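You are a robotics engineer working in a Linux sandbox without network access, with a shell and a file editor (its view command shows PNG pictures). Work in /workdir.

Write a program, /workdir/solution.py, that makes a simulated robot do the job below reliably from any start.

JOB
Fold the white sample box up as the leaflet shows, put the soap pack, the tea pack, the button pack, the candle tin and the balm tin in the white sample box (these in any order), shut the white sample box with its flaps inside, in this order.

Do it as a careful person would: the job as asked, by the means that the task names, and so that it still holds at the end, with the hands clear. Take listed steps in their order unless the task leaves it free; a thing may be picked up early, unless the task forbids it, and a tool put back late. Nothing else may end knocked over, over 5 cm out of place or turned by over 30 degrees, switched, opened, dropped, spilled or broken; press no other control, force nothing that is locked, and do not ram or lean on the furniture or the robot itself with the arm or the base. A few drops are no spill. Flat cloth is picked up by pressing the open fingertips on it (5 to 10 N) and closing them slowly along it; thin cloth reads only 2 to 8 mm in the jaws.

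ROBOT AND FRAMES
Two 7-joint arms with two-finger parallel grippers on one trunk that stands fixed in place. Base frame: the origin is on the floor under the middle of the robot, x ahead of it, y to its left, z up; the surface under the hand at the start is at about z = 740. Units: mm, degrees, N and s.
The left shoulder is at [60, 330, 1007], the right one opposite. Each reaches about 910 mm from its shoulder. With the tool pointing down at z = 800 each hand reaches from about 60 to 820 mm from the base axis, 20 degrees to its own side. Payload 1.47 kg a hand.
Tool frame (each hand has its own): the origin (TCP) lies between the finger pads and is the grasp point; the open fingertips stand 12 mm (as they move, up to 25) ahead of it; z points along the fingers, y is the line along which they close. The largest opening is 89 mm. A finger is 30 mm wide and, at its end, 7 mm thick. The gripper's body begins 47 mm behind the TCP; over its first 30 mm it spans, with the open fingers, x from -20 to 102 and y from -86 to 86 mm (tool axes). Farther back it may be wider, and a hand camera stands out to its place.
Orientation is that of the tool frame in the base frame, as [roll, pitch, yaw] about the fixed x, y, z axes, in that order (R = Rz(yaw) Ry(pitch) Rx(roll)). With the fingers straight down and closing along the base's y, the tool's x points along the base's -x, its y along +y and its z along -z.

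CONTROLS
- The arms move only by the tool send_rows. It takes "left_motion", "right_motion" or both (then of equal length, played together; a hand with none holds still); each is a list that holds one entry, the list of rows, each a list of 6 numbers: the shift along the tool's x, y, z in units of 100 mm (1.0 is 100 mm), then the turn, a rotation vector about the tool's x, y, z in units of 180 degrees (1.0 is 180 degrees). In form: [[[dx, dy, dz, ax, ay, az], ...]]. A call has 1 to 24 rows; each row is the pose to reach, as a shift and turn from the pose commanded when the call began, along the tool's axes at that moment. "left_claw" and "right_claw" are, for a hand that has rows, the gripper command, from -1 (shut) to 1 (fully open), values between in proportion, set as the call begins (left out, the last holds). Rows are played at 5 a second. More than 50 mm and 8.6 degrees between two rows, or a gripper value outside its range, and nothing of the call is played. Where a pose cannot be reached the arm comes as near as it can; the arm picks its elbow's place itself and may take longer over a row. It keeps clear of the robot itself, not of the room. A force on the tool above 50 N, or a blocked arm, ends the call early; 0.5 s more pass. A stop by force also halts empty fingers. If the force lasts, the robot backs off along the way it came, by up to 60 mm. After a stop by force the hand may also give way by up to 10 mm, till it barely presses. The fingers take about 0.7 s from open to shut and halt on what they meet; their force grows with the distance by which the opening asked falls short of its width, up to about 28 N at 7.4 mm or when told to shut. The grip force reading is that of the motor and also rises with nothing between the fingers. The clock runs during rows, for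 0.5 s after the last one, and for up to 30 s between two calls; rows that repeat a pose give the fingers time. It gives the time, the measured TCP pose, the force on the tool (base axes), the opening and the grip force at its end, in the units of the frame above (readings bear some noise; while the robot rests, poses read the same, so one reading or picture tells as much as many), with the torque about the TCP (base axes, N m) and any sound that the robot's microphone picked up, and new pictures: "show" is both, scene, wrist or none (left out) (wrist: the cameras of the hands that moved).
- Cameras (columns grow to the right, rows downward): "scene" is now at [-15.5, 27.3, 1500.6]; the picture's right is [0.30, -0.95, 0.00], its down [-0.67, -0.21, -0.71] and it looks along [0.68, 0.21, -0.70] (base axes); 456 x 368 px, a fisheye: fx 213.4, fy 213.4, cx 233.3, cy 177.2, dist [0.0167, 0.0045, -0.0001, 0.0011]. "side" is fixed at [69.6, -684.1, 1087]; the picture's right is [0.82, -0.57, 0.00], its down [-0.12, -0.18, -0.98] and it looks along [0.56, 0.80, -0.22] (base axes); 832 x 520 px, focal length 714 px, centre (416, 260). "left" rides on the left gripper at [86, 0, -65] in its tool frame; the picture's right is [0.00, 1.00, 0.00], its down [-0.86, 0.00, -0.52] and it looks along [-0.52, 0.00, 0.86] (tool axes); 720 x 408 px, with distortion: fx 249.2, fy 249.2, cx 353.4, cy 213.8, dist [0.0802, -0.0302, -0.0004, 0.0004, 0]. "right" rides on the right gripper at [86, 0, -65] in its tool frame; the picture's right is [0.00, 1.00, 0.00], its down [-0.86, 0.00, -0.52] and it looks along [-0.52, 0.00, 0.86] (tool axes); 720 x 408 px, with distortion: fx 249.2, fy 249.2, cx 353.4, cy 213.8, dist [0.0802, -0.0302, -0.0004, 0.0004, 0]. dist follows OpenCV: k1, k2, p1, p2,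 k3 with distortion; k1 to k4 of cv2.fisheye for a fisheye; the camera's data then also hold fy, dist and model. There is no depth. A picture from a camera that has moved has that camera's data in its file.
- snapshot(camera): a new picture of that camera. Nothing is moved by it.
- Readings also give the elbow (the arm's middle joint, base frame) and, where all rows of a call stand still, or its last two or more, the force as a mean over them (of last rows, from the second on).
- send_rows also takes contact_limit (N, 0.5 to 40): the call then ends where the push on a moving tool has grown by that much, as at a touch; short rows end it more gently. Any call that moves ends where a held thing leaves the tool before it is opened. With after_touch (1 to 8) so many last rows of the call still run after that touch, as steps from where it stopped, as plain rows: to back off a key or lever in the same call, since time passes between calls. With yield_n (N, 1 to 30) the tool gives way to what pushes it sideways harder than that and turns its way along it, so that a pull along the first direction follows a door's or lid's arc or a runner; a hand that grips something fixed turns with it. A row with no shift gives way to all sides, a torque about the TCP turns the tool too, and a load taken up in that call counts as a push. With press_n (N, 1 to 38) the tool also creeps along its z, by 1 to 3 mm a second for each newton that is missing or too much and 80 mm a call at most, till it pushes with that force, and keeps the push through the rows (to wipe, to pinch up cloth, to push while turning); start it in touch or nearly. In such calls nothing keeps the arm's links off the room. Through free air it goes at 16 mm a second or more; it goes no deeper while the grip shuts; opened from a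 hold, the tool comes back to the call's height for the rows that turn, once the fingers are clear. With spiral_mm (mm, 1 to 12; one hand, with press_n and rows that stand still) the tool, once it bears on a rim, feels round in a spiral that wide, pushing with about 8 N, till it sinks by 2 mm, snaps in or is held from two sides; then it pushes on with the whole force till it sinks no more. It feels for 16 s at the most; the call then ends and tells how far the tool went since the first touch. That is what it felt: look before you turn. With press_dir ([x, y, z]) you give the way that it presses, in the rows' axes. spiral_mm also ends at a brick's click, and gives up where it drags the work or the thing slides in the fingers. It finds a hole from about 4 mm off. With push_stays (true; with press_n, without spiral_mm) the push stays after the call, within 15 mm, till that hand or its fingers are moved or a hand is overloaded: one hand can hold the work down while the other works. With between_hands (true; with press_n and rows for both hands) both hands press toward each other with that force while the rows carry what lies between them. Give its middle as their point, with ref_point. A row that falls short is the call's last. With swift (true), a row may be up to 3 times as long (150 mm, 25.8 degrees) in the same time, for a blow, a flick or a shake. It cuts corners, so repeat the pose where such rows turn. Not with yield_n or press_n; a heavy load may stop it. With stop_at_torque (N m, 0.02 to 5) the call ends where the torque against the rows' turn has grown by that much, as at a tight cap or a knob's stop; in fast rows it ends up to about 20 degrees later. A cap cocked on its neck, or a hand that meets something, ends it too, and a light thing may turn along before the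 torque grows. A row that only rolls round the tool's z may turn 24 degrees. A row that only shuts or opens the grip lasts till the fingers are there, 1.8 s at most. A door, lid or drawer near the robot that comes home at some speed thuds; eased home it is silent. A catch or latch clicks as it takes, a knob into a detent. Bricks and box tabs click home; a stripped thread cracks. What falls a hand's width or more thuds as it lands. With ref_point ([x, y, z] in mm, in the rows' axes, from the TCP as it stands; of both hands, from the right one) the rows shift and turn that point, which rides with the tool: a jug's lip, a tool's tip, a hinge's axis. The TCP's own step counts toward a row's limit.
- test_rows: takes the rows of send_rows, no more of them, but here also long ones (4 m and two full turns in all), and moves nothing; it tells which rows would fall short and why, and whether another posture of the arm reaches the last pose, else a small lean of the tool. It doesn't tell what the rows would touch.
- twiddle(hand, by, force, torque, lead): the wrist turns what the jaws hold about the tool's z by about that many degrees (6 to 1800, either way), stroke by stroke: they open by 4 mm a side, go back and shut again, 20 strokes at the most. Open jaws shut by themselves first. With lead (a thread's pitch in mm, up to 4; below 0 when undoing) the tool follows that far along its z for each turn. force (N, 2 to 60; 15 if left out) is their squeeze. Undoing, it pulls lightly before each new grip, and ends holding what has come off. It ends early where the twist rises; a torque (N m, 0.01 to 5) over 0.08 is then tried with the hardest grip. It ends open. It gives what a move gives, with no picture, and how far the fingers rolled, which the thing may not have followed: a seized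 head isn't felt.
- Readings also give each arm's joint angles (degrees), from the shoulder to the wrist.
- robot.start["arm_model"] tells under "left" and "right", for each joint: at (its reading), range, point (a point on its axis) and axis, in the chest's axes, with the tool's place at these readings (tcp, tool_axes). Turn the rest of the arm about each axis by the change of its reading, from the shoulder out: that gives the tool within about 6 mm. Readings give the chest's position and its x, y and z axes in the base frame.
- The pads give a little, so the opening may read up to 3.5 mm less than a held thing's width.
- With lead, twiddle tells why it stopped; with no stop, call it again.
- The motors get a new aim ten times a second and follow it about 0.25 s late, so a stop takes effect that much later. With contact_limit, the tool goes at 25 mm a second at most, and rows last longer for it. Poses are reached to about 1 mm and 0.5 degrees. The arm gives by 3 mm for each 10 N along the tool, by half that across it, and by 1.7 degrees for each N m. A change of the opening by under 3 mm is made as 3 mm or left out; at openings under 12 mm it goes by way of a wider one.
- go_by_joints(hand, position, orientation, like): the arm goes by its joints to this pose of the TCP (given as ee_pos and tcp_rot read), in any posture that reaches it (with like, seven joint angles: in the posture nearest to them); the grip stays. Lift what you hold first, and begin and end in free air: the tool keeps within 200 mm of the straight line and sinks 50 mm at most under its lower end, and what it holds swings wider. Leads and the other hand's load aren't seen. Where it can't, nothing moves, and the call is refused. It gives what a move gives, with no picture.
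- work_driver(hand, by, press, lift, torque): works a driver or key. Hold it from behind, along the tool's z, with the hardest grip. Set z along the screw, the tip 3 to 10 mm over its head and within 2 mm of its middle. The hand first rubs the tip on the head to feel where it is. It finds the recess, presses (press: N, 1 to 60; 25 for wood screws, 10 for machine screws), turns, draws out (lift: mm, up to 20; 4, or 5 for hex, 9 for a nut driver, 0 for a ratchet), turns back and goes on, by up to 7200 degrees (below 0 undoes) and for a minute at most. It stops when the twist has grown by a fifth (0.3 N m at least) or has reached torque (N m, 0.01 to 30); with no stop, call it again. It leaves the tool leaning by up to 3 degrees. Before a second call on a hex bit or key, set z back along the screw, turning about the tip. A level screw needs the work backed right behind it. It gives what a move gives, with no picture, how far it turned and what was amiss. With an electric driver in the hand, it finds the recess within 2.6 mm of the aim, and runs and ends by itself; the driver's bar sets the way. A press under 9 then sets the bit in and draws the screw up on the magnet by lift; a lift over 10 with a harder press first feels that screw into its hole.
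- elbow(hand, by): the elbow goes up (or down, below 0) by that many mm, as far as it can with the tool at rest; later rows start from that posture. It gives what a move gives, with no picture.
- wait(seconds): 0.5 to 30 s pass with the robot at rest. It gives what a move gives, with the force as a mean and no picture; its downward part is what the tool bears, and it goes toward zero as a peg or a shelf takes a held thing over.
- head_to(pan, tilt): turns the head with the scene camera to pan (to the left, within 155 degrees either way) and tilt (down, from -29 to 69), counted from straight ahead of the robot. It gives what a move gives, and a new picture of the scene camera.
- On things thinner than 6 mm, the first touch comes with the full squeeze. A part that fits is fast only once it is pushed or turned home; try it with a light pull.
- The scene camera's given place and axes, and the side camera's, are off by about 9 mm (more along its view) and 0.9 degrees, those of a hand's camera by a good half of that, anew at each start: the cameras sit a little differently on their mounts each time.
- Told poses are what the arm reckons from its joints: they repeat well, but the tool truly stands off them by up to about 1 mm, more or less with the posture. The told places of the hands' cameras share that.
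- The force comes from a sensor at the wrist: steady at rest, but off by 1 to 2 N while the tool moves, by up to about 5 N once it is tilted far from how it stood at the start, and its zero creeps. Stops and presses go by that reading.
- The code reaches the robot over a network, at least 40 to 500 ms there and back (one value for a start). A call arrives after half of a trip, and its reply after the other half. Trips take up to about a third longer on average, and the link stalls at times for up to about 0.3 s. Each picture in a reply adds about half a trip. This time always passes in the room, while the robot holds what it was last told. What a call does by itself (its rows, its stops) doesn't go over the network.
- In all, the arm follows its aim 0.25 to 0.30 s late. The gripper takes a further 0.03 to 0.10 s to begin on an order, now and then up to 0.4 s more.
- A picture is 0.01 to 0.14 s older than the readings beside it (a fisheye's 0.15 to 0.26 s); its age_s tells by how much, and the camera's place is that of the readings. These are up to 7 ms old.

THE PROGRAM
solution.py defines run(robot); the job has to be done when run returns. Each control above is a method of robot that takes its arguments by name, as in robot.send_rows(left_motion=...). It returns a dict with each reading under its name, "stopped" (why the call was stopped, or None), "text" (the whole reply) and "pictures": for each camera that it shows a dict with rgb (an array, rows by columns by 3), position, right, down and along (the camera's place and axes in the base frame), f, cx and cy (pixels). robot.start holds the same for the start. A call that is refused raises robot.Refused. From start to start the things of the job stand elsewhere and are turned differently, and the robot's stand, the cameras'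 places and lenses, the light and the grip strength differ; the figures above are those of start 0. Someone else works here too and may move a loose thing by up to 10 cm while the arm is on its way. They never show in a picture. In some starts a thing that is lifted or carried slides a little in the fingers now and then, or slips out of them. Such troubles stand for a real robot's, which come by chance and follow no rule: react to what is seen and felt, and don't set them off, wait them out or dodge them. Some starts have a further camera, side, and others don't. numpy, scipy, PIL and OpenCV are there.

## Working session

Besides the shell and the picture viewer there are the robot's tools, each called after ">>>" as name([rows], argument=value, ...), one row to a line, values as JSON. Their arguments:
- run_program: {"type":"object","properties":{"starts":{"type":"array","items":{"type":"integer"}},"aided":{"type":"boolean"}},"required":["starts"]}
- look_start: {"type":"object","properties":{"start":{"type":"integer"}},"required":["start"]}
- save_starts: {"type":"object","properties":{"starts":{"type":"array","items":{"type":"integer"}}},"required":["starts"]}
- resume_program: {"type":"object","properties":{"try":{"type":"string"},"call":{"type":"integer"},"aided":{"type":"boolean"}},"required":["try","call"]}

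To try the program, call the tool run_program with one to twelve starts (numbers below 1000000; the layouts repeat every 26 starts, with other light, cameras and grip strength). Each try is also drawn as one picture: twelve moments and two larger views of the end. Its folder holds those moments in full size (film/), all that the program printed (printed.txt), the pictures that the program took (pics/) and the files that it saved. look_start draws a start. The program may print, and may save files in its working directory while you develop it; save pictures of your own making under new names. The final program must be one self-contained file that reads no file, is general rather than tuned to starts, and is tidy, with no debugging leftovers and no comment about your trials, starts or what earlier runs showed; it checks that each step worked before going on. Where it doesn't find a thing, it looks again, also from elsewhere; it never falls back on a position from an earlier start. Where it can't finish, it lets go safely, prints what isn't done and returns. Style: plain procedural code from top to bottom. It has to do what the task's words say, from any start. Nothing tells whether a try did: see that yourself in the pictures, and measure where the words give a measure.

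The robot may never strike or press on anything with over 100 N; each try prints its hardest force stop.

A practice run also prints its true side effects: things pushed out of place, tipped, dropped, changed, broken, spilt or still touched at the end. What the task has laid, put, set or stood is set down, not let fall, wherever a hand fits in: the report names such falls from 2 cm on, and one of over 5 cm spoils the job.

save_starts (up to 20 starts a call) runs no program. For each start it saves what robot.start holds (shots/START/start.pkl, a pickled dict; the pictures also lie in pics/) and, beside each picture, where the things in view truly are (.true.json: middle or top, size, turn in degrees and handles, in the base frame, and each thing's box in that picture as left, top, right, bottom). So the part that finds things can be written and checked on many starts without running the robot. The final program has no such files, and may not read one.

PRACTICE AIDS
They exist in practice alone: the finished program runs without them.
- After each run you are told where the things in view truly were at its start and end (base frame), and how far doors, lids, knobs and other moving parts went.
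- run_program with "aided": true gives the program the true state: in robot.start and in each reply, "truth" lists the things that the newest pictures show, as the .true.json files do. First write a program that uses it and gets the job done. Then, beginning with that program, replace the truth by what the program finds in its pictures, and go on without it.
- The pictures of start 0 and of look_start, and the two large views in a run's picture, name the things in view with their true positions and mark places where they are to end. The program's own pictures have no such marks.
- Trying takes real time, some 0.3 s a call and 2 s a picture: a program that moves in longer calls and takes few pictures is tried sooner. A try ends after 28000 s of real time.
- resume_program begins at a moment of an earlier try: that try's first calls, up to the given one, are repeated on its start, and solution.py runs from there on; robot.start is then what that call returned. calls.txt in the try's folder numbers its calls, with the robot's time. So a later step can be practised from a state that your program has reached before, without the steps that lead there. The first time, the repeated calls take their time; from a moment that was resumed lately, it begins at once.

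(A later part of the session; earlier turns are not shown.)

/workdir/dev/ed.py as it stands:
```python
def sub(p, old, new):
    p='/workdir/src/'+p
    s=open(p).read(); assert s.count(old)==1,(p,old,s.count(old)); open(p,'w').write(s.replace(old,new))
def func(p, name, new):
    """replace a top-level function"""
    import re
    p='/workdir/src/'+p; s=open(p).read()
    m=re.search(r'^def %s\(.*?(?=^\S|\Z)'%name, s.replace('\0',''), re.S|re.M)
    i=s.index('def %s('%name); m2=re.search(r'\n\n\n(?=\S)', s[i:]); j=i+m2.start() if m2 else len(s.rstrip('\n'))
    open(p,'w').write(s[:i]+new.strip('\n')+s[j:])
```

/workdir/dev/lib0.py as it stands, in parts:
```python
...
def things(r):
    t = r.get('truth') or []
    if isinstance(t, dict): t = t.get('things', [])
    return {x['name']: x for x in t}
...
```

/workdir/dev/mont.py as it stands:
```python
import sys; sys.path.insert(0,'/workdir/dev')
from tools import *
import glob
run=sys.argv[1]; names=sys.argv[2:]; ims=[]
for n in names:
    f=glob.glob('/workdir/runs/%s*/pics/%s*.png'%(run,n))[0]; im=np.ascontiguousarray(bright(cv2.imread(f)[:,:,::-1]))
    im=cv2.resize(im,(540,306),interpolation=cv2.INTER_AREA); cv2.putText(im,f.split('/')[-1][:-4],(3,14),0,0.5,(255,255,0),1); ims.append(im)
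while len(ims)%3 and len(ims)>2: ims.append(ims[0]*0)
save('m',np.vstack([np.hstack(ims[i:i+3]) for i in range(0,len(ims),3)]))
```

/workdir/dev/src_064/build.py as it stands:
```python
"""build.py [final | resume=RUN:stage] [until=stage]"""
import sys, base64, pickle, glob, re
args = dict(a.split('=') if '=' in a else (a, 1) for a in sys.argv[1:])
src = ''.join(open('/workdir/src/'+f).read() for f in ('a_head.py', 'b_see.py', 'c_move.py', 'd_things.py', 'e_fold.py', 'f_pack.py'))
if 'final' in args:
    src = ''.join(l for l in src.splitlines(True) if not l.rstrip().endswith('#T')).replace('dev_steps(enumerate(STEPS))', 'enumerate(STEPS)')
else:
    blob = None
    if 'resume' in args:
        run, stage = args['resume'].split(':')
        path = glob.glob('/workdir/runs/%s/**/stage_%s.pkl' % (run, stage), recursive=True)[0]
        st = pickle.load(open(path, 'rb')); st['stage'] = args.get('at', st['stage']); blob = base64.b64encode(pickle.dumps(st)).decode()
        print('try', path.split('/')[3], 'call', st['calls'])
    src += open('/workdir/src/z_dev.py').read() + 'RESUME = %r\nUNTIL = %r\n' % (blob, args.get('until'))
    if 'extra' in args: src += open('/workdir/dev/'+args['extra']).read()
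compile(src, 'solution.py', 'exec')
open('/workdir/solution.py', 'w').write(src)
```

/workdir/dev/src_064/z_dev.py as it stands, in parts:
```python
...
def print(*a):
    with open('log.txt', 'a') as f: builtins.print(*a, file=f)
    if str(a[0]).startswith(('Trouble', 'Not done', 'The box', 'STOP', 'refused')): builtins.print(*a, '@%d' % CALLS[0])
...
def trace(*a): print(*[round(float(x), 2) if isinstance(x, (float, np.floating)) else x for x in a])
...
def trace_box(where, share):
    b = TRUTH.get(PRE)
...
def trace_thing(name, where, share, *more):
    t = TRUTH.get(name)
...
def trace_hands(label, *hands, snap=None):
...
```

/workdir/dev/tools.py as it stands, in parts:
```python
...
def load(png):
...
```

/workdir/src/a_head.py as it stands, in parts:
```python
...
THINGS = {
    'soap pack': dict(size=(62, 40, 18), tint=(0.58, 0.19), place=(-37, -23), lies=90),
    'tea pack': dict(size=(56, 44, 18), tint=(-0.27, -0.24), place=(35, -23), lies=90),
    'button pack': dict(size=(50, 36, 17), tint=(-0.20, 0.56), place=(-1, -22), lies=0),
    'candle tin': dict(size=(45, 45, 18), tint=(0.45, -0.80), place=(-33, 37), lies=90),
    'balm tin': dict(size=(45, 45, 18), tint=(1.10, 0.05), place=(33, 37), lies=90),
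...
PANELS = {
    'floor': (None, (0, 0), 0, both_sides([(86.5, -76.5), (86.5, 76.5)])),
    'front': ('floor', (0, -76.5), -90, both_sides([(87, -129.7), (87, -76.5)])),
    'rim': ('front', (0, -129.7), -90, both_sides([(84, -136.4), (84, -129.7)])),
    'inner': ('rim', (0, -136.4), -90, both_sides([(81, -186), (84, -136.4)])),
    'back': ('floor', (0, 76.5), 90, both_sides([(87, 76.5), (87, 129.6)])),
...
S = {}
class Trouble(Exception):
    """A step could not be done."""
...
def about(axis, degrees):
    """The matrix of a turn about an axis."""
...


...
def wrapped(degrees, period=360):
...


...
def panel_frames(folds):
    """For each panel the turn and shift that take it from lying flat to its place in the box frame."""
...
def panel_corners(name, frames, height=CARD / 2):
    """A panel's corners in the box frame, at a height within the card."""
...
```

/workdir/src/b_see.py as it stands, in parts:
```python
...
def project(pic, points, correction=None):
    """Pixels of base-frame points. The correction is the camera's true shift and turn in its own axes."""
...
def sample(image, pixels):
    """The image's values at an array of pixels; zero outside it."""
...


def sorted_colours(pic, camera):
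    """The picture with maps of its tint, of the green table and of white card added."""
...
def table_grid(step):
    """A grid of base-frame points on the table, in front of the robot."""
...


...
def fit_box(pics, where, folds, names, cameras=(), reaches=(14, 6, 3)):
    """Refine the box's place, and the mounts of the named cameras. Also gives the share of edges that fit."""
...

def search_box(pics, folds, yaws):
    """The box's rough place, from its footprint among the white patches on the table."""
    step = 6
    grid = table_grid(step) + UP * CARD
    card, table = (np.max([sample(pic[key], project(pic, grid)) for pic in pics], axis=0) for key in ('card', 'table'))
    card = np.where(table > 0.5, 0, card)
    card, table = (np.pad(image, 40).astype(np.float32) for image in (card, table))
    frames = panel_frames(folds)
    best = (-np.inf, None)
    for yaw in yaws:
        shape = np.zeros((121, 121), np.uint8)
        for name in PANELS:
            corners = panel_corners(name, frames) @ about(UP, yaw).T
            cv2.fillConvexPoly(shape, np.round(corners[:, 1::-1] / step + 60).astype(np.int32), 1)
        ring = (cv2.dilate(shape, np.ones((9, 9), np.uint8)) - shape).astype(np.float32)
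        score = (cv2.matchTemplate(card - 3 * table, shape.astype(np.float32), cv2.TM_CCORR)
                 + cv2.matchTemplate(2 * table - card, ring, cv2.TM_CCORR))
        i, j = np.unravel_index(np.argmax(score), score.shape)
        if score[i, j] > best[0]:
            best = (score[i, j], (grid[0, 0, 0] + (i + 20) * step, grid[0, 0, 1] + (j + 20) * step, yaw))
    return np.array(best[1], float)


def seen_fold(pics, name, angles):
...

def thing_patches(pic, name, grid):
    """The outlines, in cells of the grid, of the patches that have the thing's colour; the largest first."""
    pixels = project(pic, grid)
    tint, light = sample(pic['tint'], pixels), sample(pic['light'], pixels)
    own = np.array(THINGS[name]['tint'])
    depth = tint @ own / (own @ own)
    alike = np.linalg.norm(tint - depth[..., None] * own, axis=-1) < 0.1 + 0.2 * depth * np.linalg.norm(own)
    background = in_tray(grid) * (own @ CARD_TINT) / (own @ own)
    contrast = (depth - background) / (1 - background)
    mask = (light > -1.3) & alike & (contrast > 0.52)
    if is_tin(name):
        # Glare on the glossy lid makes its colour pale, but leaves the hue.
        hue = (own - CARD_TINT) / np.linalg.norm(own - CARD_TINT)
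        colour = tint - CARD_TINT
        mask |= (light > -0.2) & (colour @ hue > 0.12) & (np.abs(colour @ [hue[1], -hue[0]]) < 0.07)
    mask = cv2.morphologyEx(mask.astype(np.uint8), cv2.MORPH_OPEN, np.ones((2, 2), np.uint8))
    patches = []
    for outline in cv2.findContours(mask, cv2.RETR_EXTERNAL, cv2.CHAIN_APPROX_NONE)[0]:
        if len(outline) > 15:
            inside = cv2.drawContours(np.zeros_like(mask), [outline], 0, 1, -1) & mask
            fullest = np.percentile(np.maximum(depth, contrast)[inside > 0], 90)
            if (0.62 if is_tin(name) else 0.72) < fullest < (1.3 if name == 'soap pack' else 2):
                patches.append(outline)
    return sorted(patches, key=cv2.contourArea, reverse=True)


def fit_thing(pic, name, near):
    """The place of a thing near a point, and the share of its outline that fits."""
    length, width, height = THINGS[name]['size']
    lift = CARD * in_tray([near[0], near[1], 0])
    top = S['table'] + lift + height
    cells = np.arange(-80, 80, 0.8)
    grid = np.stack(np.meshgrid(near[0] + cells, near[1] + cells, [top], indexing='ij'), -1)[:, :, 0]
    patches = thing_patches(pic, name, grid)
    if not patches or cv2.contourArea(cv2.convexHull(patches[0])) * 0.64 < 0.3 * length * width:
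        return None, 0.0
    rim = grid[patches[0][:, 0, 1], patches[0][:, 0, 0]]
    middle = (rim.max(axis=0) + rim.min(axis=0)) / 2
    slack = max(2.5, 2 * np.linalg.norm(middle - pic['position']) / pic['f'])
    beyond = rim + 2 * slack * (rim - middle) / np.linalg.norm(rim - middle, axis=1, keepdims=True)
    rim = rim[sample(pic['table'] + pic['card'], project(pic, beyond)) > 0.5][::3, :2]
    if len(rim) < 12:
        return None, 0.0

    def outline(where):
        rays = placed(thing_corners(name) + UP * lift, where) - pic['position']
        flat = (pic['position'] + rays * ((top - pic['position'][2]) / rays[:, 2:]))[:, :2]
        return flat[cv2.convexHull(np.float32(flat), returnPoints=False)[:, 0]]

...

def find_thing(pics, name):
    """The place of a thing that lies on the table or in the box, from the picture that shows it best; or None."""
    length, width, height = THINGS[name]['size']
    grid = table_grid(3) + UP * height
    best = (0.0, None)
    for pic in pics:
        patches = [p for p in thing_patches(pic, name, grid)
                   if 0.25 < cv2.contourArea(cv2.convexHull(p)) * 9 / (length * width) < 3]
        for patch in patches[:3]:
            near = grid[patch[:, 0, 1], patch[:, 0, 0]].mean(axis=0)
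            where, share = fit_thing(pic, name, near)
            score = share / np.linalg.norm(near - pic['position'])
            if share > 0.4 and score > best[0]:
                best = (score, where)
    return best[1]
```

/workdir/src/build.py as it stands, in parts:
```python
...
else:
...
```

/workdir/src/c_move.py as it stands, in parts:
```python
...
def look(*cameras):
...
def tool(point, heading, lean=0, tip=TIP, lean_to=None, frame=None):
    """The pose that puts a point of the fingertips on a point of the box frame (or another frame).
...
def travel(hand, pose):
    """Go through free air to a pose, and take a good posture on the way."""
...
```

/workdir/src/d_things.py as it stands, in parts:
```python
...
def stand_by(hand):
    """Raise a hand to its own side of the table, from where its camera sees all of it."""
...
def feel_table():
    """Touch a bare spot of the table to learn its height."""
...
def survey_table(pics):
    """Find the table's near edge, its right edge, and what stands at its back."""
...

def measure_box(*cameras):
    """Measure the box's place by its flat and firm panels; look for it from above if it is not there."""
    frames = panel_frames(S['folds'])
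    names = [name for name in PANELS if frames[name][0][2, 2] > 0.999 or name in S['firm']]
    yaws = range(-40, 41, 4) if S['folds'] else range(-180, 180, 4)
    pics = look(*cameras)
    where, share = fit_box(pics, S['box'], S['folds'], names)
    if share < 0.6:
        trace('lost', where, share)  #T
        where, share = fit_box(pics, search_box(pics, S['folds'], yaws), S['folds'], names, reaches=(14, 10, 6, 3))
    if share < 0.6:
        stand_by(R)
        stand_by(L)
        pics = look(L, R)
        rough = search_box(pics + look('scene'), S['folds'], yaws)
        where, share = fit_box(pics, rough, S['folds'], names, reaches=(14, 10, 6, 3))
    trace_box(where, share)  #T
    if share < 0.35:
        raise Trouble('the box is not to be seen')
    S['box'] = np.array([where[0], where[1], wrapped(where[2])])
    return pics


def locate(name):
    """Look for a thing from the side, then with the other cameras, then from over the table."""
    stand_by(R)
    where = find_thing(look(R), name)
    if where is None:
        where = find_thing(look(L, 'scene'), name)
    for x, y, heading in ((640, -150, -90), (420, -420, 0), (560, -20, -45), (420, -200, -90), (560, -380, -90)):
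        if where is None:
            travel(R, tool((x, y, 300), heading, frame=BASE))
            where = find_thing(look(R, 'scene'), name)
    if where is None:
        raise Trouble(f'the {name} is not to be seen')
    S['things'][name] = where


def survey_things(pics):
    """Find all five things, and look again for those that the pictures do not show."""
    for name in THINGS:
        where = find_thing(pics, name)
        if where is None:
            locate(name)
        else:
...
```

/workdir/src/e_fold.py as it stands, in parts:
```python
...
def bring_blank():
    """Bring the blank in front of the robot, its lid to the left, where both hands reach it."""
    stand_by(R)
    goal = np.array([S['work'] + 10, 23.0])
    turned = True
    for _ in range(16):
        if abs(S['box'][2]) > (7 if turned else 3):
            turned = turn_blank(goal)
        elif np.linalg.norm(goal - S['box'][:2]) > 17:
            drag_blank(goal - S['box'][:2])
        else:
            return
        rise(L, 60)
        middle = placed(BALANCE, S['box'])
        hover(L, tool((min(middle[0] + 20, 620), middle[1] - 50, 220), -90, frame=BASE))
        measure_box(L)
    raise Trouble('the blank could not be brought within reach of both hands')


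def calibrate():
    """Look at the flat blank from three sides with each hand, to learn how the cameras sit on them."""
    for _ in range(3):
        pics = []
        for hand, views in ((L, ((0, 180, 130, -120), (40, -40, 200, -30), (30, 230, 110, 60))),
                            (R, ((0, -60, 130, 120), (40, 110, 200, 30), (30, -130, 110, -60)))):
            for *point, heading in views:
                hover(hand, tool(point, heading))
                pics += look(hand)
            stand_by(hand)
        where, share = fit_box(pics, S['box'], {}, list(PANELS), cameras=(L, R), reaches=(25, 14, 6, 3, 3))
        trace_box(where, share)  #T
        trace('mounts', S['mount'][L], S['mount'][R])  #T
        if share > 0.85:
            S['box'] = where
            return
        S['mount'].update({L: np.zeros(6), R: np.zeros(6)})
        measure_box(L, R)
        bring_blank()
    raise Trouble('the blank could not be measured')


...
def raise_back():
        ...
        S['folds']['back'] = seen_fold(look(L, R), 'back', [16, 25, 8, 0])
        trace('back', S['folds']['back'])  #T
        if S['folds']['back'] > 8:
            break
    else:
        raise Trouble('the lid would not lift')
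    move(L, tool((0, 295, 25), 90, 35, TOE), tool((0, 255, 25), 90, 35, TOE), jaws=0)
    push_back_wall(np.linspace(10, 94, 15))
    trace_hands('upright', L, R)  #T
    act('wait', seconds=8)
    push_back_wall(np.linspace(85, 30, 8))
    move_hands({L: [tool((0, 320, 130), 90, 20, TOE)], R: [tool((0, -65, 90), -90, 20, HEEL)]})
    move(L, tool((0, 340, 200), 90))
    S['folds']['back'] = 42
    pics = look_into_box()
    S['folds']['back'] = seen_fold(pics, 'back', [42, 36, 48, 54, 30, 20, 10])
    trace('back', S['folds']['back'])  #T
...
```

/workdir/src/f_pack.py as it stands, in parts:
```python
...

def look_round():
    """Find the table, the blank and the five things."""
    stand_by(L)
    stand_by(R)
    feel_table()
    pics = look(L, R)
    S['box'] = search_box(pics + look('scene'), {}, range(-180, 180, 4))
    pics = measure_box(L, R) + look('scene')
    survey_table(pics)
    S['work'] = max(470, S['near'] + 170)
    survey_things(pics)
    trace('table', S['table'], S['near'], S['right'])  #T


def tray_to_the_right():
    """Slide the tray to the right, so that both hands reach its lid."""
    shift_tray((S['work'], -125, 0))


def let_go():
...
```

View /workdir/v/m.png

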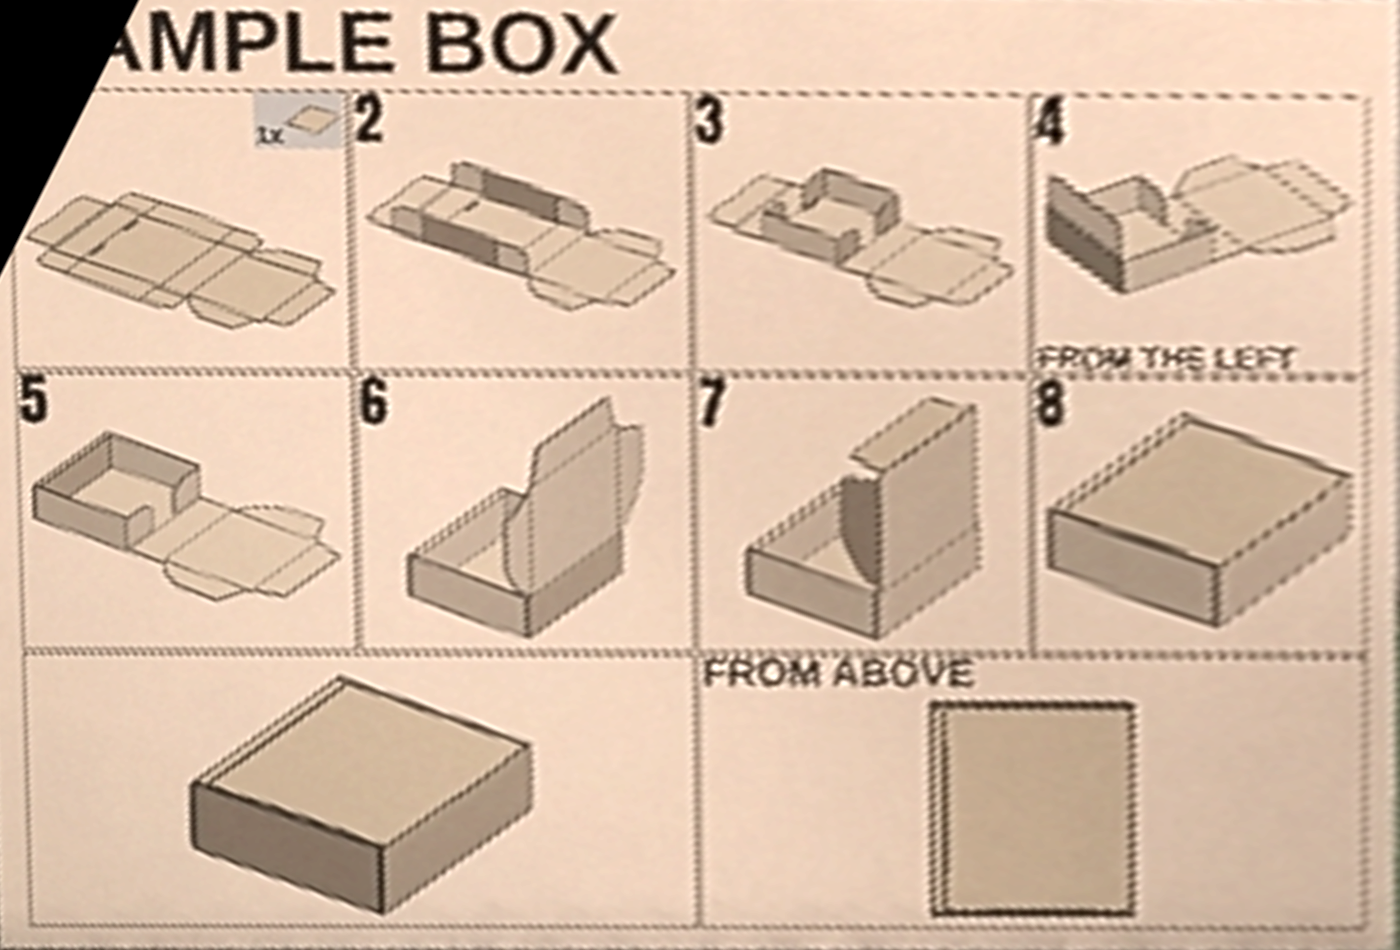

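```bash
cd /workdir/src; python3 - <<'E'
import sys; sys.path.insert(0,'../dev')
from ed import *
sub('e_fold.py', "trace_hands('upright', L, R)  #T", "trace_hands('upright', L, R, snap=R)  #T")
E
python3 build.py resume=071_start44:raise_back until=raise_back
```

```text
try 071_start44 call 371
```

>>> resume_program(try="071_start44", call=371, aided=true)

```text
start 44: the program ran to its end; ended at 809 s after 24 calls; force stops 0; side effects: none; picture: runs/073_start44/film.png
truly, at the start (base frame, mm): white sample box middle [491.0, 38.0, 741.0], turned -40.0 degrees; soap pack middle [433.0, -183.0, 749.0], turned -141.0 degrees; white sample box inside top [492.0, 39.0, 743.0], turned -40.0 degrees; tea pack middle [479.0, -310.0, 749.0], turned -139.0 degrees; button pack middle [763.0, -80.0, 748.0], turned -161.0 degrees; candle tin middle [593.0, -217.0, 749.0], turned 36.0 degrees; balm tin middle [681.0, -173.0, 749.0], turned 55.0 degrees; white sample box left side middle [404.0, 111.0, 741.0], turned to -0.0 degrees (shut 90.0, open 0.0); white sample box left back ear middle [470.0, 189.0, 741.0], turned to 0.0 degrees (shut 90.0, open 0.0); white sample box back wall middle [557.0, 117.0, 741.0], turned to -0.0 degrees (shut 90.0, open 0.0); white sample box left front ear middle [338.0, 32.0, 741.0], turned to -0.0 degrees (shut 90.0, open 0.0); white sample box front wall middle [424.0, -41.0, 741.0], turned to -0.0 degrees (shut 90.0, open 0.0); white sample box wall top middle [405.0, -64.0, 741.0], turned to -0.0 degrees (shut 90.0, open 0.0); white sample box right side middle [577.0, -35.0, 741.0], turned to -0.0 degrees (shut 90.0, open 0.0); white sample box left lid wing middle [544.0, 260.0, 741.0], turned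 to 0.0 degrees (shut 90.0, open 0.0); white sample box lid middle [620.0, 192.0, 741.0], turned to 0.0 degrees (shut 90.0, open 0.0)
truly, at the end (base frame, mm): white sample box middle [467.0, -137.0, 741.0], turned 0.0 degrees; soap pack middle [571.0, -400.0, 749.0], turned -170.0 degrees; white sample box inside top [467.0, -135.0, 743.0], turned 0.0 degrees; tea pack middle [479.0, -310.0, 749.0], turned -139.0 degrees; button pack middle [402.0, -401.0, 748.0], turned 167.0 degrees; candle tin middle [691.0, -400.0, 749.0], turned 17.0 degrees; balm tin middle [690.0, -299.0, 749.0], turned 44.0 degrees; white sample box wall top middle [467.0, -210.0, 795.0], turned to 89.0 degrees (shut 90.0, open 0.0); white sample box lid flap middle [467.0, 74.0, 889.0], turned to 83.4 degrees (shut 90.0, open 0.0); white sample box inner wall middle [467.0, -207.0, 768.0], turned to 90.2 degrees (shut 90.0, open 0.0); white sample box front wall middle [467.0, -214.0, 768.0], turned to 89.5 degrees (shut 90.0, open 0.0); white sample box left front ear middle [410.0, -210.0, 768.0], turned to 89.6 degrees (shut 90.0, open 0.0); white sample box right front ear middle [524.0, -210.0, 768.0], turned to 89.6 degrees (shut 90.0, open 0.0); white sample box left side middle [380.0, -137.0, 768.0], turned to 89.6 degrees (shut 90.0, open 0.0); white sample box right side middle [554.0, -137.0, 768.0], turned to 89.1 degrees (shut 90.0, open 0.0); white sample box left back ear middle [410.0, -63.0, 768.0], turned to 89.6 degrees (shut 90.0, open 0.0)
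truly, parts that move: white sample box left side turns from 90 (shut) to 0 (open) degrees: -0 at the start, -0 to 149.1 on the way, 89.6 at the end; white sample box left back ear turns from 90 (shut) to 0 (open) degrees: 0 at the start, -37.8 to 153.7 on the way, 89.6 at the end; white sample box back wall turns from 90 (shut) to 0 (open) degrees: -0 at the start, -0.4 to 0.2 on the way, -0 at the end; white sample box left front ear turns from 90 (shut) to 0 (open) degrees: -0 at the start, -37.9 to 151.5 on the way, 89.6 at the end; white sample box front wall turns from 90 (shut) to 0 (open) degrees: -0 at the start, -0 to 90 on the way, 89.5 at the end; white sample box wall top turns from 90 (shut) to 0 (open) degrees: -0 at the start, -0 to 96.7 on the way, 89 at the end; white sample box right side turns from 90 (shut) to 0 (open) degrees: -0 at the start, -0 to 145 on the way, 89.1 at the end; white sample box left lid wing turns from 90 (shut) to 0 (open) degrees: 0 at the start, 0 to 149.8 on the way, 89 at the end
The box is folded, packed and shut. @395
```

```bash
cd /workdir/runs; cat 073_start44/log.txt; ls 073_start44/pics; python3 ../dev/mont.py 073_start44 $(ls 073_start44/pics/*.png | xargs -n1 basename | cut -c1-3 | tr '\n' ' ')
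```

```text
== raise_back @371 t=748 cpu 1
gap 120 @378
  lifted 2.8 l [  0.7 166.9 180.4] F[ 0.  1. -2.] r [  1.1 -22.4   8.6] F[-1.  0. 12.] 
gap 120 @380
  seen back [     0.  -4802.  -5027. -10383.]
back 16
  upright l [  0.2  78.6 167.9] F[ 1.  1. -0.] r [  1.2 -22.4   8.6] F[-0. -1.  9.] LS=90 RS=89 LF=90 RF=90 LB=90 FW=90 WT=89 IW=90 LID=9 FL=83
box [ 466.6 -137.5    0.1] 1.00 err [-0.4 -0.5  0.1]  @395
  seen back [ -306.     0. -1220. -2128.  -335. -1203. -2233.]
back 36
== end @395 t=808 cpu 1
The box is folded, packed and shut.
421_right.json
421_right.png
434_left.json
434_left.png
435_right.json
435_right.png
439_right.json
439_right.png
447_right.json
447_right.png
```

View /workdir/v/m.png

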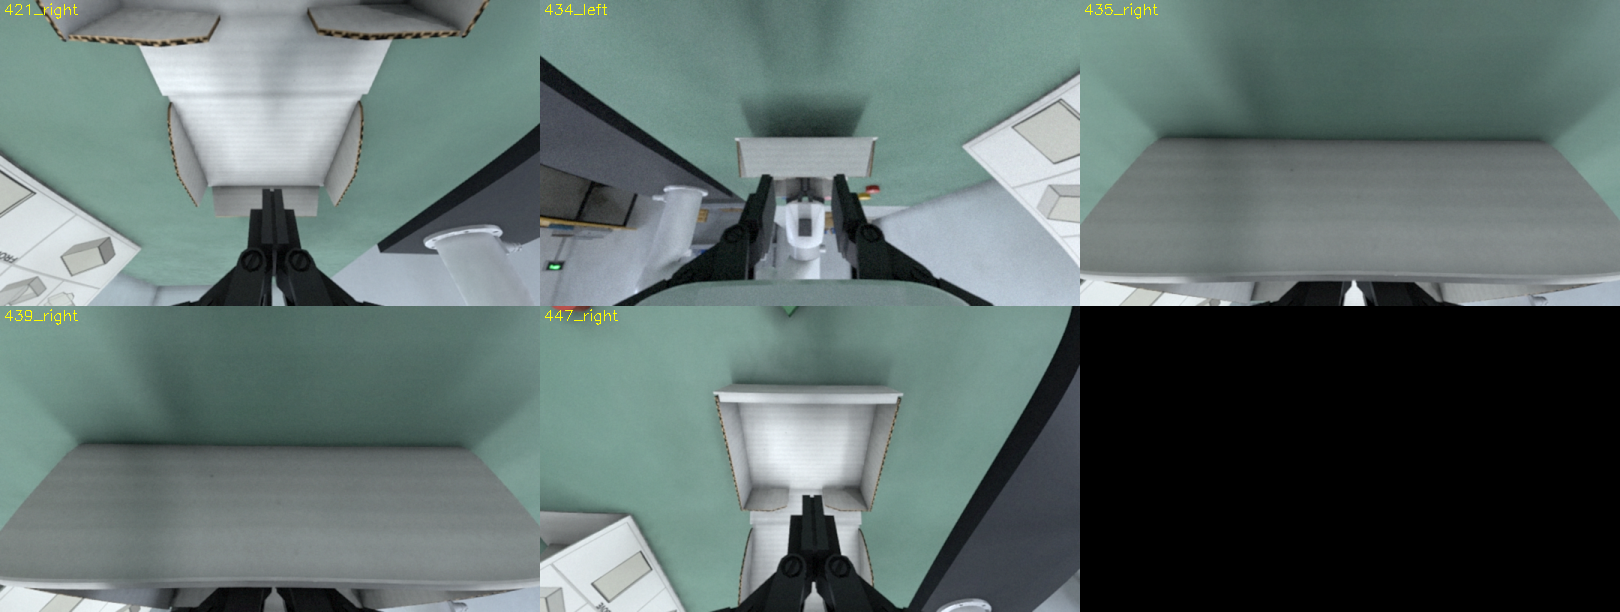

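```bash
cd /workdir/dev; cat tools.py; ls; nproc
```

```text
import numpy as np, cv2, json
def load(png):
    c=json.load(open(png[:-4]+'.json')); c={k:(np.array(v) if isinstance(v,list) else v) for k,v in c.items()}
    c['rgb']=cv2.imread(png)[:,:,::-1].copy(); return c
def project(c,P):
    P=np.asarray(P,float)-c['position']
    x,y,z=P@c['right'],P@c['down'],P@c['along']
    m=c.get('model'); fy=c.get('fy',c['f'])
    if m=='fisheye':
        r=np.hypot(x,y)+1e-9; t=np.arctan2(r,z); k=c['dist']
        td=t*(1+k[0]*t**2+k[1]*t**4+k[2]*t**6+k[3]*t**8); u,v=x/r*td,y/r*td
    else:
        z=np.maximum(z,1e-3); u,v=x/z,y/z
        if m=='radial':
            k1,k2,p1,p2,k3=c['dist']; r2=u*u+v*v; bad=r2>3.0; g=1+k1*r2+k2*r2*r2+k3*r2**3
            u,v=u*g+2*p1*u*v+p2*(r2+2*u*u), v*g+p1*(r2+2*v*v)+2*p2*u*v
            u=np.where(bad,1e3,u)
    return np.stack([c['cx']+c['f']*u,c['cy']+fy*v],-1)
def ortho(c,org,yaw,xr,yr,z,res):
    xs=np.arange(xr[0],xr[1],res); ys=np.arange(yr[1],yr[0],-res); X,Y=np.meshgrid(xs,ys)
    a=np.radians(yaw); P=np.stack([org[0]+X*np.cos(a)-Y*np.sin(a),org[1]+X*np.sin(a)+Y*np.cos(a),np.full_like(X,z)],-1)
    uv=project(c,P).astype('float32'); return cv2.remap(c['rgb'],uv[...,0],uv[...,1],cv2.INTER_CUBIC)
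def bright(im,top=235):
    im=im.astype(float); im=im/np.percentile(im,99.5); return np.clip(np.clip(im,0,2)**0.8*top,0,255).astype('uint8')
def save(name,rgb): cv2.imwrite('/workdir/v/'+name+'.png',np.ascontiguousarray(rgb[:,:,::-1]))
e1.py
e2.py
e3.py
e4.py
e5.py
ed.py
fitc.py
kin.py
lib.py
lib0.py
m1.py
m2.py
m3.py
m4.py
mont.py
off.py
probe.py
src_064
st1.py
t1.py
t2.py
t3.py
t4.py
t5.py
t6.py
t7.py
tools.py
x_block.py
x_ear.py
x_hold.py
x_lock.py
x_scoop.py
2
```

```bash
cd /workdir/dev; cat off.py; cat > t8.py <<'E'
import sys,glob,re,pickle; sys.path.insert(0,'/workdir/dev')
from tools import load
import numpy as np
np.set_printoptions(precision=1,suppress=True,linewidth=200)
src=''.join(open('/workdir/src/'+f).read() for f in ('a_head.py','b_see.py'))
src=''.join(l for l in src.splitlines(True) if not l.rstrip().endswith('#T'))
exec(src)
for d in sorted(glob.glob('/workdir/runs/068_*')+glob.glob('/workdir/runs/071_*')+glob.glob('/workdir/runs/064_*')):
    log=open(d+'/log.txt').read()
    m=re.search(r'mounts \[(.*?)\] \[(.*?)\]',log)
    cal=[np.array(x.split(),float) for x in m.groups()] if m else [np.zeros(6)]*2
    b=re.search(r'box \[(.*?)\] (\S+) err \[(.*?)\]',log); true=np.array(b.group(1).split(),float)-np.array(b.group(3).split(),float)
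    st=pickle.load(open(d+'/stage_clear_the_ground.pkl','rb')); S.clear(); S.update(st)
    fs=sorted(glob.glob(d+'/pics/*.png')); sc=[i for i,f in enumerate(fs) if 'scene' in f]
    pic=lambda f: sorted_colours(load(f), f.split('_')[-1][:-4])
    start=[pic(d+'/pics/000_%s.png'%c) for c in (L,R)]; sb=[pic(f) for f in fs[sc[2]-2:sc[2]]]
    th={}
    for n,w,e in re.findall(r'^(\w+(?: \w+)?) \[(.*?)\] \S+ err \[(.*?)\] @',log,re.M)[:5]:
        for k in THINGS:
            if k.startswith(n): th[k]=(np.array(w.split(),float)-np.array(e.split(),float))[:2]
    out=d.split('/')[-1]
    for pics,cams in ((sb,()),(sb,(L,R)),(sb+start,(L,R))):
        S['mount']={c:np.zeros(6) for c in (L,R,'scene')}
        w,sh=fit_box(pics,S['box'],{},list(PANELS),cameras=cams,reaches=(25,14,6,3,3))
        errs=[]
        for k in th:
            f=find_thing(sb,k); errs.append(np.linalg.norm(f[:2]-th[k]) if f is not None else np.nan)
        out+=' | %.2f b%.0f t%.0f dz %.0f %.0f'%(sh,np.linalg.norm(w[:2]-true[:2]),np.nanmax(errs),S['mount'][L][2]-cal[0][2],S['mount'][R][2]-cal[1][2])
    print(out)
E
python3 t8.py 2>&1 | tail -25
```

```text
import sys; sys.path.insert(0,'/workdir'); sys.path.insert(0,'/workdir/dev')
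import solution as s, numpy as np, json, glob, pickle, cv2
from tools import load, save, bright
S=s.S
def state(run,stage):
    S.update(pickle.load(open(glob.glob('/workdir/runs/%s*/stage_%s.pkl'%(run,stage))[0],'rb')))
def pic(run,name):
    f=glob.glob('/workdir/runs/%s*/pics/%s*.png'%(run,name))[0]
    return s.sorted_colours(load(f), f[:-4].split('_')[-1])
def overlay(p,where=None,folds=None):
    im=np.ascontiguousarray(bright(p['rgb'])); fr=s.panel_frames(S['folds'] if folds is None else folds)
    for n in s.PANELS:
        px=s.project(p,s.placed(s.panel_corners(n,fr),S['box'] if where is None else where))
        cv2.polylines(im,[np.round(px*8).astype(np.int32)],True,(255,0,0),1,shift=3)
    return im
def classes(p): return (np.dstack([p['card'],np.maximum(p['table']*.6,p['card']),p['card']])*255).astype('uint8')
<string>:369: RuntimeWarning: invalid value encountered in divide
064_start12 | 1.00 b1 t5 dz 2 -6 | 1.00 b3 t5 dz 1 -3 | 1.00 b2 t4 dz -0 1
064_start15 | 0.72 b18 t13 dz -3 2 | 1.00 b4 t8 dz 3 1 | 1.00 b1 t5 dz 1 4
064_start19 | 0.89 b6 t9 dz 11 -0 | 0.92 b6 t10 dz 4 -1 | 0.96 b0 t4 dz 0 3
064_start2 | 0.87 b2 t8 dz 4 -1 | 0.86 b3 t8 dz 2 1 | 0.92 b1 t7 dz 1 2
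064_start21 | 0.97 b0 t6 dz 5 -3 | 0.98 b4 t5 dz 0 -0 | 0.99 b1 t3 dz -0 -1
064_start23 | 0.86 b4 t11 dz 5 5 | 0.95 b6 t6 dz 3 2 | 0.99 b1 t3 dz 1 0
064_start24 | 0.77 b2 t8 dz -4 -5 | 0.89 b3 t5 dz 2 3 | 0.95 b1 t11 dz 1 4
064_start25 | 0.84 b1 t14 dz 2 -8 | 1.00 b3 t3 dz -1 -2 | 1.00 b0 t3 dz -1 3
068_start26 | 0.80 b4 t18 dz 10 -6 | 1.00 b2 t10 dz 1 -5 | 1.00 b0 t8 dz 0 2
068_start27 | 0.76 b8 t5 dz -9 -3 | 1.00 b3 t4 dz 0 -1 | 1.00 b1 t3 dz -0 1
068_start28 | 0.90 b2 t15 dz -0 9 | 0.90 b8 t14 dz 1 9 | 0.95 b1 t8 dz -0 9
068_start29 | 0.85 b8 t12 dz 1 -7 | 1.00 b1 t8 dz -0 -7 | 1.00 b1 t6 dz -0 3
068_start30 | 0.83 b10 t14 dz -13 -8 | 1.00 b9 t6 dz -5 -7 | 1.00 b1 t4 dz -0 -0
068_start31 | 0.96 b10 t15 dz -1 8 | 1.00 b5 t5 dz -1 5 | 1.00 b1 t4 dz 0 3
068_start32 | 0.88 b10 t8 dz -10 1 | 1.00 b5 t8 dz -3 1 | 1.00 b1 t2 dz 1 2
068_start33 | 0.88 b8 t11 dz 6 -2 | 1.00 b4 t8 dz -1 -2 | 1.00 b1 t2 dz 0 0
068_start34 | 0.95 b7 t6 dz 8 5 | 0.96 b6 t7 dz 1 4 | 0.98 b1 t5 dz 0 4
068_start35 | 0.93 b4 t5 dz 3 -11 | 1.00 b5 t5 dz 2 -1 | 1.00 b1 t3 dz -0 2
071_start40 | 0.86 b7 t15 dz 10 11 | 1.00 b6 t12 dz 2 11 | 1.00 b1 t3 dz 0 4
071_start44 | 0.72 b4 t4 dz 12 6 | 0.99 b5 t6 dz -0 4 | 0.99 b2 t2 dz 0 1
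071_start45 | 0.64 b8 t27 dz 0 0 | 0.92 b4 t5 dz -3 7 | 0.96 b1 t6 dz -5 8
```

>>> save_starts(starts=[1033,1059,1085,1111,1137,1163,1189,1215,1241,1267])

```text
shots/1033: start.pkl, pics/000_scene.true.json, pics/000_right.true.json, pics/000_left.true.json, pics/000_side.true.json
shots/1059: start.pkl, pics/000_scene.true.json, pics/000_right.true.json, pics/000_left.true.json, pics/000_side.true.json
shots/1085: start.pkl, pics/000_scene.true.json, pics/000_right.true.json, pics/000_left.true.json, pics/000_side.true.json
shots/1111: start.pkl, pics/000_scene.true.json, pics/000_right.true.json, pics/000_left.true.json, pics/000_side.true.json
shots/1137: start.pkl, pics/000_scene.true.json, pics/000_right.true.json, pics/000_left.true.json, pics/000_side.true.json
shots/1163: start.pkl, pics/000_scene.true.json, pics/000_right.true.json, pics/000_left.true.json, pics/000_side.true.json
shots/1189: start.pkl, pics/000_scene.true.json, pics/000_right.true.json, pics/000_left.true.json, pics/000_side.true.json
shots/1215: start.pkl, pics/000_scene.true.json, pics/000_right.true.json, pics/000_left.true.json, pics/000_side.true.json
shots/1241: start.pkl, pics/000_scene.true.json, pics/000_right.true.json, pics/000_left.true.json, pics/000_side.true.json
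shots/1267: start.pkl, pics/000_scene.true.json, pics/000_right.true.json, pics/000_left.true.json, pics/000_side.true.json
```

```bash
cd /workdir; python3 - <<'E'
import json,glob,numpy as np,re
for d in sorted(glob.glob('shots/*'),key=lambda d:int(d.split('/')[1])):
    th={}
    for f in glob.glob(d+'/**/*.true.json',recursive=True):
        t=json.load(open(f)); t=t.get('things',t) if isinstance(t,dict) else t
        for x in t:
            if x['name'].endswith(('pack','tin')): th[x['name']]=x
    def dist(x): c=x['centre']; return np.hypot(c[0]-60,c[1]+330)
    x=max(th.values(),key=dist); c=x['centre']; b=np.degrees(np.arctan2(c[1]+330,c[0]-60))
    n=int(d.split('/')[1])
    if dist(x)>760: print(n,n%26,x['name'],c[:2],round(dist(x)),'off',round((x['yaw']-b+45)%90-45),'L',round(np.hypot(c[0]-60,c[1]-330)))
E
grep -h '^table' runs/06[48]_*/log.txt runs/071_*/log.txt | tr '\n' ';'
```

```text
2 2 balm tin [840.0, -19.0] 840 off 2 L 855
3 3 candle tin [724.0, 69.0] 775 off 19 L 713
9 9 button pack [798.0, -128.0] 765 off 41 L 869
10 10 candle tin [871.0, -163.0] 828 off 29 L 949
14 14 candle tin [785.0, -98.0] 761 off 10 L 842
19 19 button pack [856.0, -35.0] 849 off -35 L 876
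20 20 button pack [777.0, -21.0] 781 off 37 L 798
21 21 button pack [807.0, 49.0] 838 off 44 L 798
24 24 balm tin [768.0, 165.0] 864 off -33 L 727
1033 19 button pack [856.0, -34.0] 849 off -35 L 875
1059 19 button pack [856.0, -34.0] 849 off -35 L 875
1085 19 button pack [856.0, -34.0] 849 off -35 L 875
1111 19 button pack [856.0, -34.0] 849 off -35 L 875
1137 19 button pack [856.0, -35.0] 849 off -35 L 876
1163 19 button pack [856.0, -35.0] 849 off -35 L 876
1189 19 button pack [856.0, -34.0] 849 off -35 L 875
1215 19 button pack [856.0, -35.0] 849 off -35 L 876
1241 19 button pack [856.0, -34.0] 849 off -35 L 875
1267 19 button pack [856.0, -34.0] 849 off -35 L 875
table 739.6 190.0 -624.0;table 739.7 190.0 -684.0;table 740.0 244.0 -558.0;table 739.4 226.0 -516.0;table 739.4 232.0 -558.0;table 740.0 250.0 -540.0;table 740.2 292.0 -510.0;table 739.8 244.0 -600.0;table 740.4 232.0 -570.0;table 739.9 184.0 -642.0;table 740.0 244.0 -516.0;table 739.4 184.0 -510.0;table 739.5 238.0 -570.0;table 739.7 196.0 -606.0;table 739.7 184.0 -672.0;table 739.7 232.0 -546.0;table 740.1 226.0 -606.0;table 739.8 190.0 -588.0;table 739.0 184.0 -594.0;table 739.0 202.0 -672.0;table 739.9 238.0 -546.0;
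```

```bash
cd /workdir/src; rm -rf ../dev/src_070; mkdir ../dev/src_070; cp *.py ../dev/src_070/; python3 - <<'E'
import sys; sys.path.insert(0,'../dev')
from ed import *

# ---- seeing
sub('b_see.py', """    beyond = rim + 2 * slack * (rim - middle) / np.linalg.norm(rim - middle, axis=1, keepdims=True)
""", """    beyond = rim + 2 * slack * (rim - middle) / (np.linalg.norm(rim - middle, axis=1, keepdims=True) + 1e-9)
""")
func('b_see.py', 'search_box', '''
def search_box(pics, folds, yaws):
    """The two likeliest rough places of the box, from its footprint among the white patches on the table."""
    step = 6
    grid = table_grid(step) + UP * CARD
    card, table = (np.max([sample(pic[key], project(pic, grid)) for pic in pics], axis=0) for key in ('card', 'table'))
    card = np.where(table > 0.5, 0, card)
    card, table = (np.pad(image, 40).astype(np.float32) for image in (card, table))
    frames = panel_frames(folds)
    places = []
    for yaw in yaws:
        shape = np.zeros((121, 121), np.uint8)
        for name in PANELS:
            corners = panel_corners(name, frames) @ about(UP, yaw).T
            cv2.fillConvexPoly(shape, np.round(corners[:, 1::-1] / step + 60).astype(np.int32), 1)
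        ring = (cv2.dilate(shape, np.ones((9, 9), np.uint8)) - shape).astype(np.float32)
        score = (cv2.matchTemplate(card - 3 * table, shape.astype(np.float32), cv2.TM_CCORR)
                 + cv2.matchTemplate(2 * table - card, ring, cv2.TM_CCORR))
        i, j = np.unravel_index(np.argmax(score), score.shape)
        places.append((score[i, j], grid[0, 0, 0] + (i + 20) * step, grid[0, 0, 1] + (j + 20) * step, yaw))
    places = [np.array(place[1:]) for place in sorted(places, reverse=True)]
    return places[:1] + [place for place in places if abs(wrapped(place[2] - places[0][2])) > 30][:1]
''')
sub('b_see.py', '''def thing_patches(pic, name, grid):''', '''def grid_round(point, height):
    """A fine level grid round a point, at a height over the table."""
    cells = np.arange(-80, 80, 0.8)
    return np.stack(np.meshgrid(point[0] + cells, point[1] + cells, [S['table'] + height], indexing='ij'), -1)[:, :, 0]


def thing_patches(pic, name, grid):''')
sub('b_see.py', '''    top = S['table'] + lift + height
    cells = np.arange(-80, 80, 0.8)
    grid = np.stack(np.meshgrid(near[0] + cells, near[1] + cells, [top], indexing='ij'), -1)[:, :, 0]
''', '''    top = S['table'] + lift + height
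    grid = grid_round(near, lift + height)
''')
sub('b_see.py', '''def find_thing(pics, name):''', '''def find_thing(pics, name, least_share=0.4):''')
sub('b_see.py', '''            if share > 0.4 and score > best[0]:''', '''            if share > least_share and score > best[0]:''')

# ---- measuring the box
func('d_things.py', 'measure_box', '''
def measure_box(*cameras):
    """Measure the box's place by its flat and firm panels; look for it from above if it is not there."""
    frames = panel_frames(S['folds'])
    names = [name for name in PANELS if frames[name][0][2, 2] > 0.999 or name in S['firm']]

    def sought(pics, *others):
        places = search_box([*pics, *others], S['folds'], range(-40, 41, 4) if S['folds'] else range(-180, 180, 4))
        fits = [fit_box(pics, place, S['folds'], names, reaches=(14, 10, 6, 3)) for place in [where, *places]]
        return max(fits, key=lambda fit: fit[1])

    pics = look(*cameras)
    where, share = fit_box(pics, S['box'], S['folds'], names)
    if share < 0.6:
        trace('lost', where, share)  #T
        where, share = sought(pics)
    if share < 0.6:
        stand_by(R)
        stand_by(L)
        pics = look(L, R)
        where, share = sought(pics, *look('scene'))
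    trace_box(where, share)  #T
    if share < 0.35:
        raise Trouble('the box is not to be seen')
    S['box'] = np.array([where[0], where[1], wrapped(where[2])])
    return pics


def fit_mounts(pics):
    """Learn from pictures of the flat blank how the cameras sit on the hands. Tells whether that worked."""
    before = dict(S['mount'])
    where, share = fit_box(pics, S['box'], {}, list(PANELS), cameras=(L, R), reaches=(25, 14, 6, 3, 3))
    trace_box(where, share)  #T
    trace('mounts', S['mount'][L], S['mount'][R])  #T
    S.update(dict(box=where) if share > 0.85 else dict(mount=before))
    return share > 0.85
''')
func('d_things.py', 'locate', '''
def locate(name):
    """Look for a thing from the side, then with the other cameras, then from over the table."""
    stand_by(R)
    pics = look(R)
    where = find_thing(pics, name)
    if where is None:
        pics += look(L, 'scene')
        where = find_thing(pics[1:], name)
    for x, y, heading in ((420, -200, -90), (640, -150, -90), (420, -420, 0), (560, -20, -45), (560, -380, -90)):
        if where is None:
            travel(R, tool((x, y, 300), heading, frame=BASE))
            pics += look(R, 'scene')
            where = find_thing(pics[-2:], name)
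    if where is None:
        where = find_thing(pics, name, least_share=0.1)
    if where is None:
        raise Trouble(f'the {name} is not to be seen')
    trace_thing(name, where, 1, 'located', len(pics))  #T
    S['things'][name] = where
''')
sub('e_fold.py', '''        where, share = fit_box(pics, S['box'], {}, list(PANELS), cameras=(L, R), reaches=(25, 14, 6, 3, 3))
        trace_box(where, share)  #T
        trace('mounts', S['mount'][L], S['mount'][R])  #T
        if share > 0.85:
            S['box'] = where
            return
        S['mount'].update({L: np.zeros(6), R: np.zeros(6)})
''', '''        if fit_mounts(pics):
            return
''')
func('f_pack.py', 'look_round', '''
def look_round():
    """Find the table, the blank and the five things."""
    first = look(L, R)
    stand_by(L)
    stand_by(R)
    feel_table()
    pics = look(L, R)
    for S['box'] in search_box(pics + look('scene'), {}, range(-180, 180, 4)):
        if fit_mounts(first + pics):
            break
    else:
        measure_box(L, R)
    pics += look('scene')
    survey_table(pics)
    S['work'] = max(470, S['near'] + 170)
    survey_things(pics)
    trace('table', S['table'], S['near'], S['right'])  #T
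''')
E
grep -n "heard\|contact_limit" e_fold.py | head -3; grep -h "STOP" ../runs/0[0-6]*/log.txt | grep -v "left the tool" | cut -c1-140 | sed 's/@[0-9]* //' | sort | uniq -c | sort -rn | head
```

```text
212:        stuck = (move(worker, sweeping(-50), contact_limit=4)
213:                 or move(worker, *[sweeping(a) for a in np.linspace(-35, 152, 18)], contact_limit=9 + 3 * attempt))
308:        if move(R, on_front_wall(10), contact_limit=8):
      1 STOP stopped in row 5 (left hand): the force on the tool passed its limit at 50 N (the readings are from after the 
      1 STOP stopped in row 4 (left hand): the force on the tool passed its limit at 50 N (the readings are from after the 
      1 STOP stopped in row 2 (right hand): the force on the tool passed its limit at 50 N (the readings are from after the
      1 STOP stopped in row 2 (left hand): the arm was blocked (arm near the robot's body); the commanded pose is now the m
```

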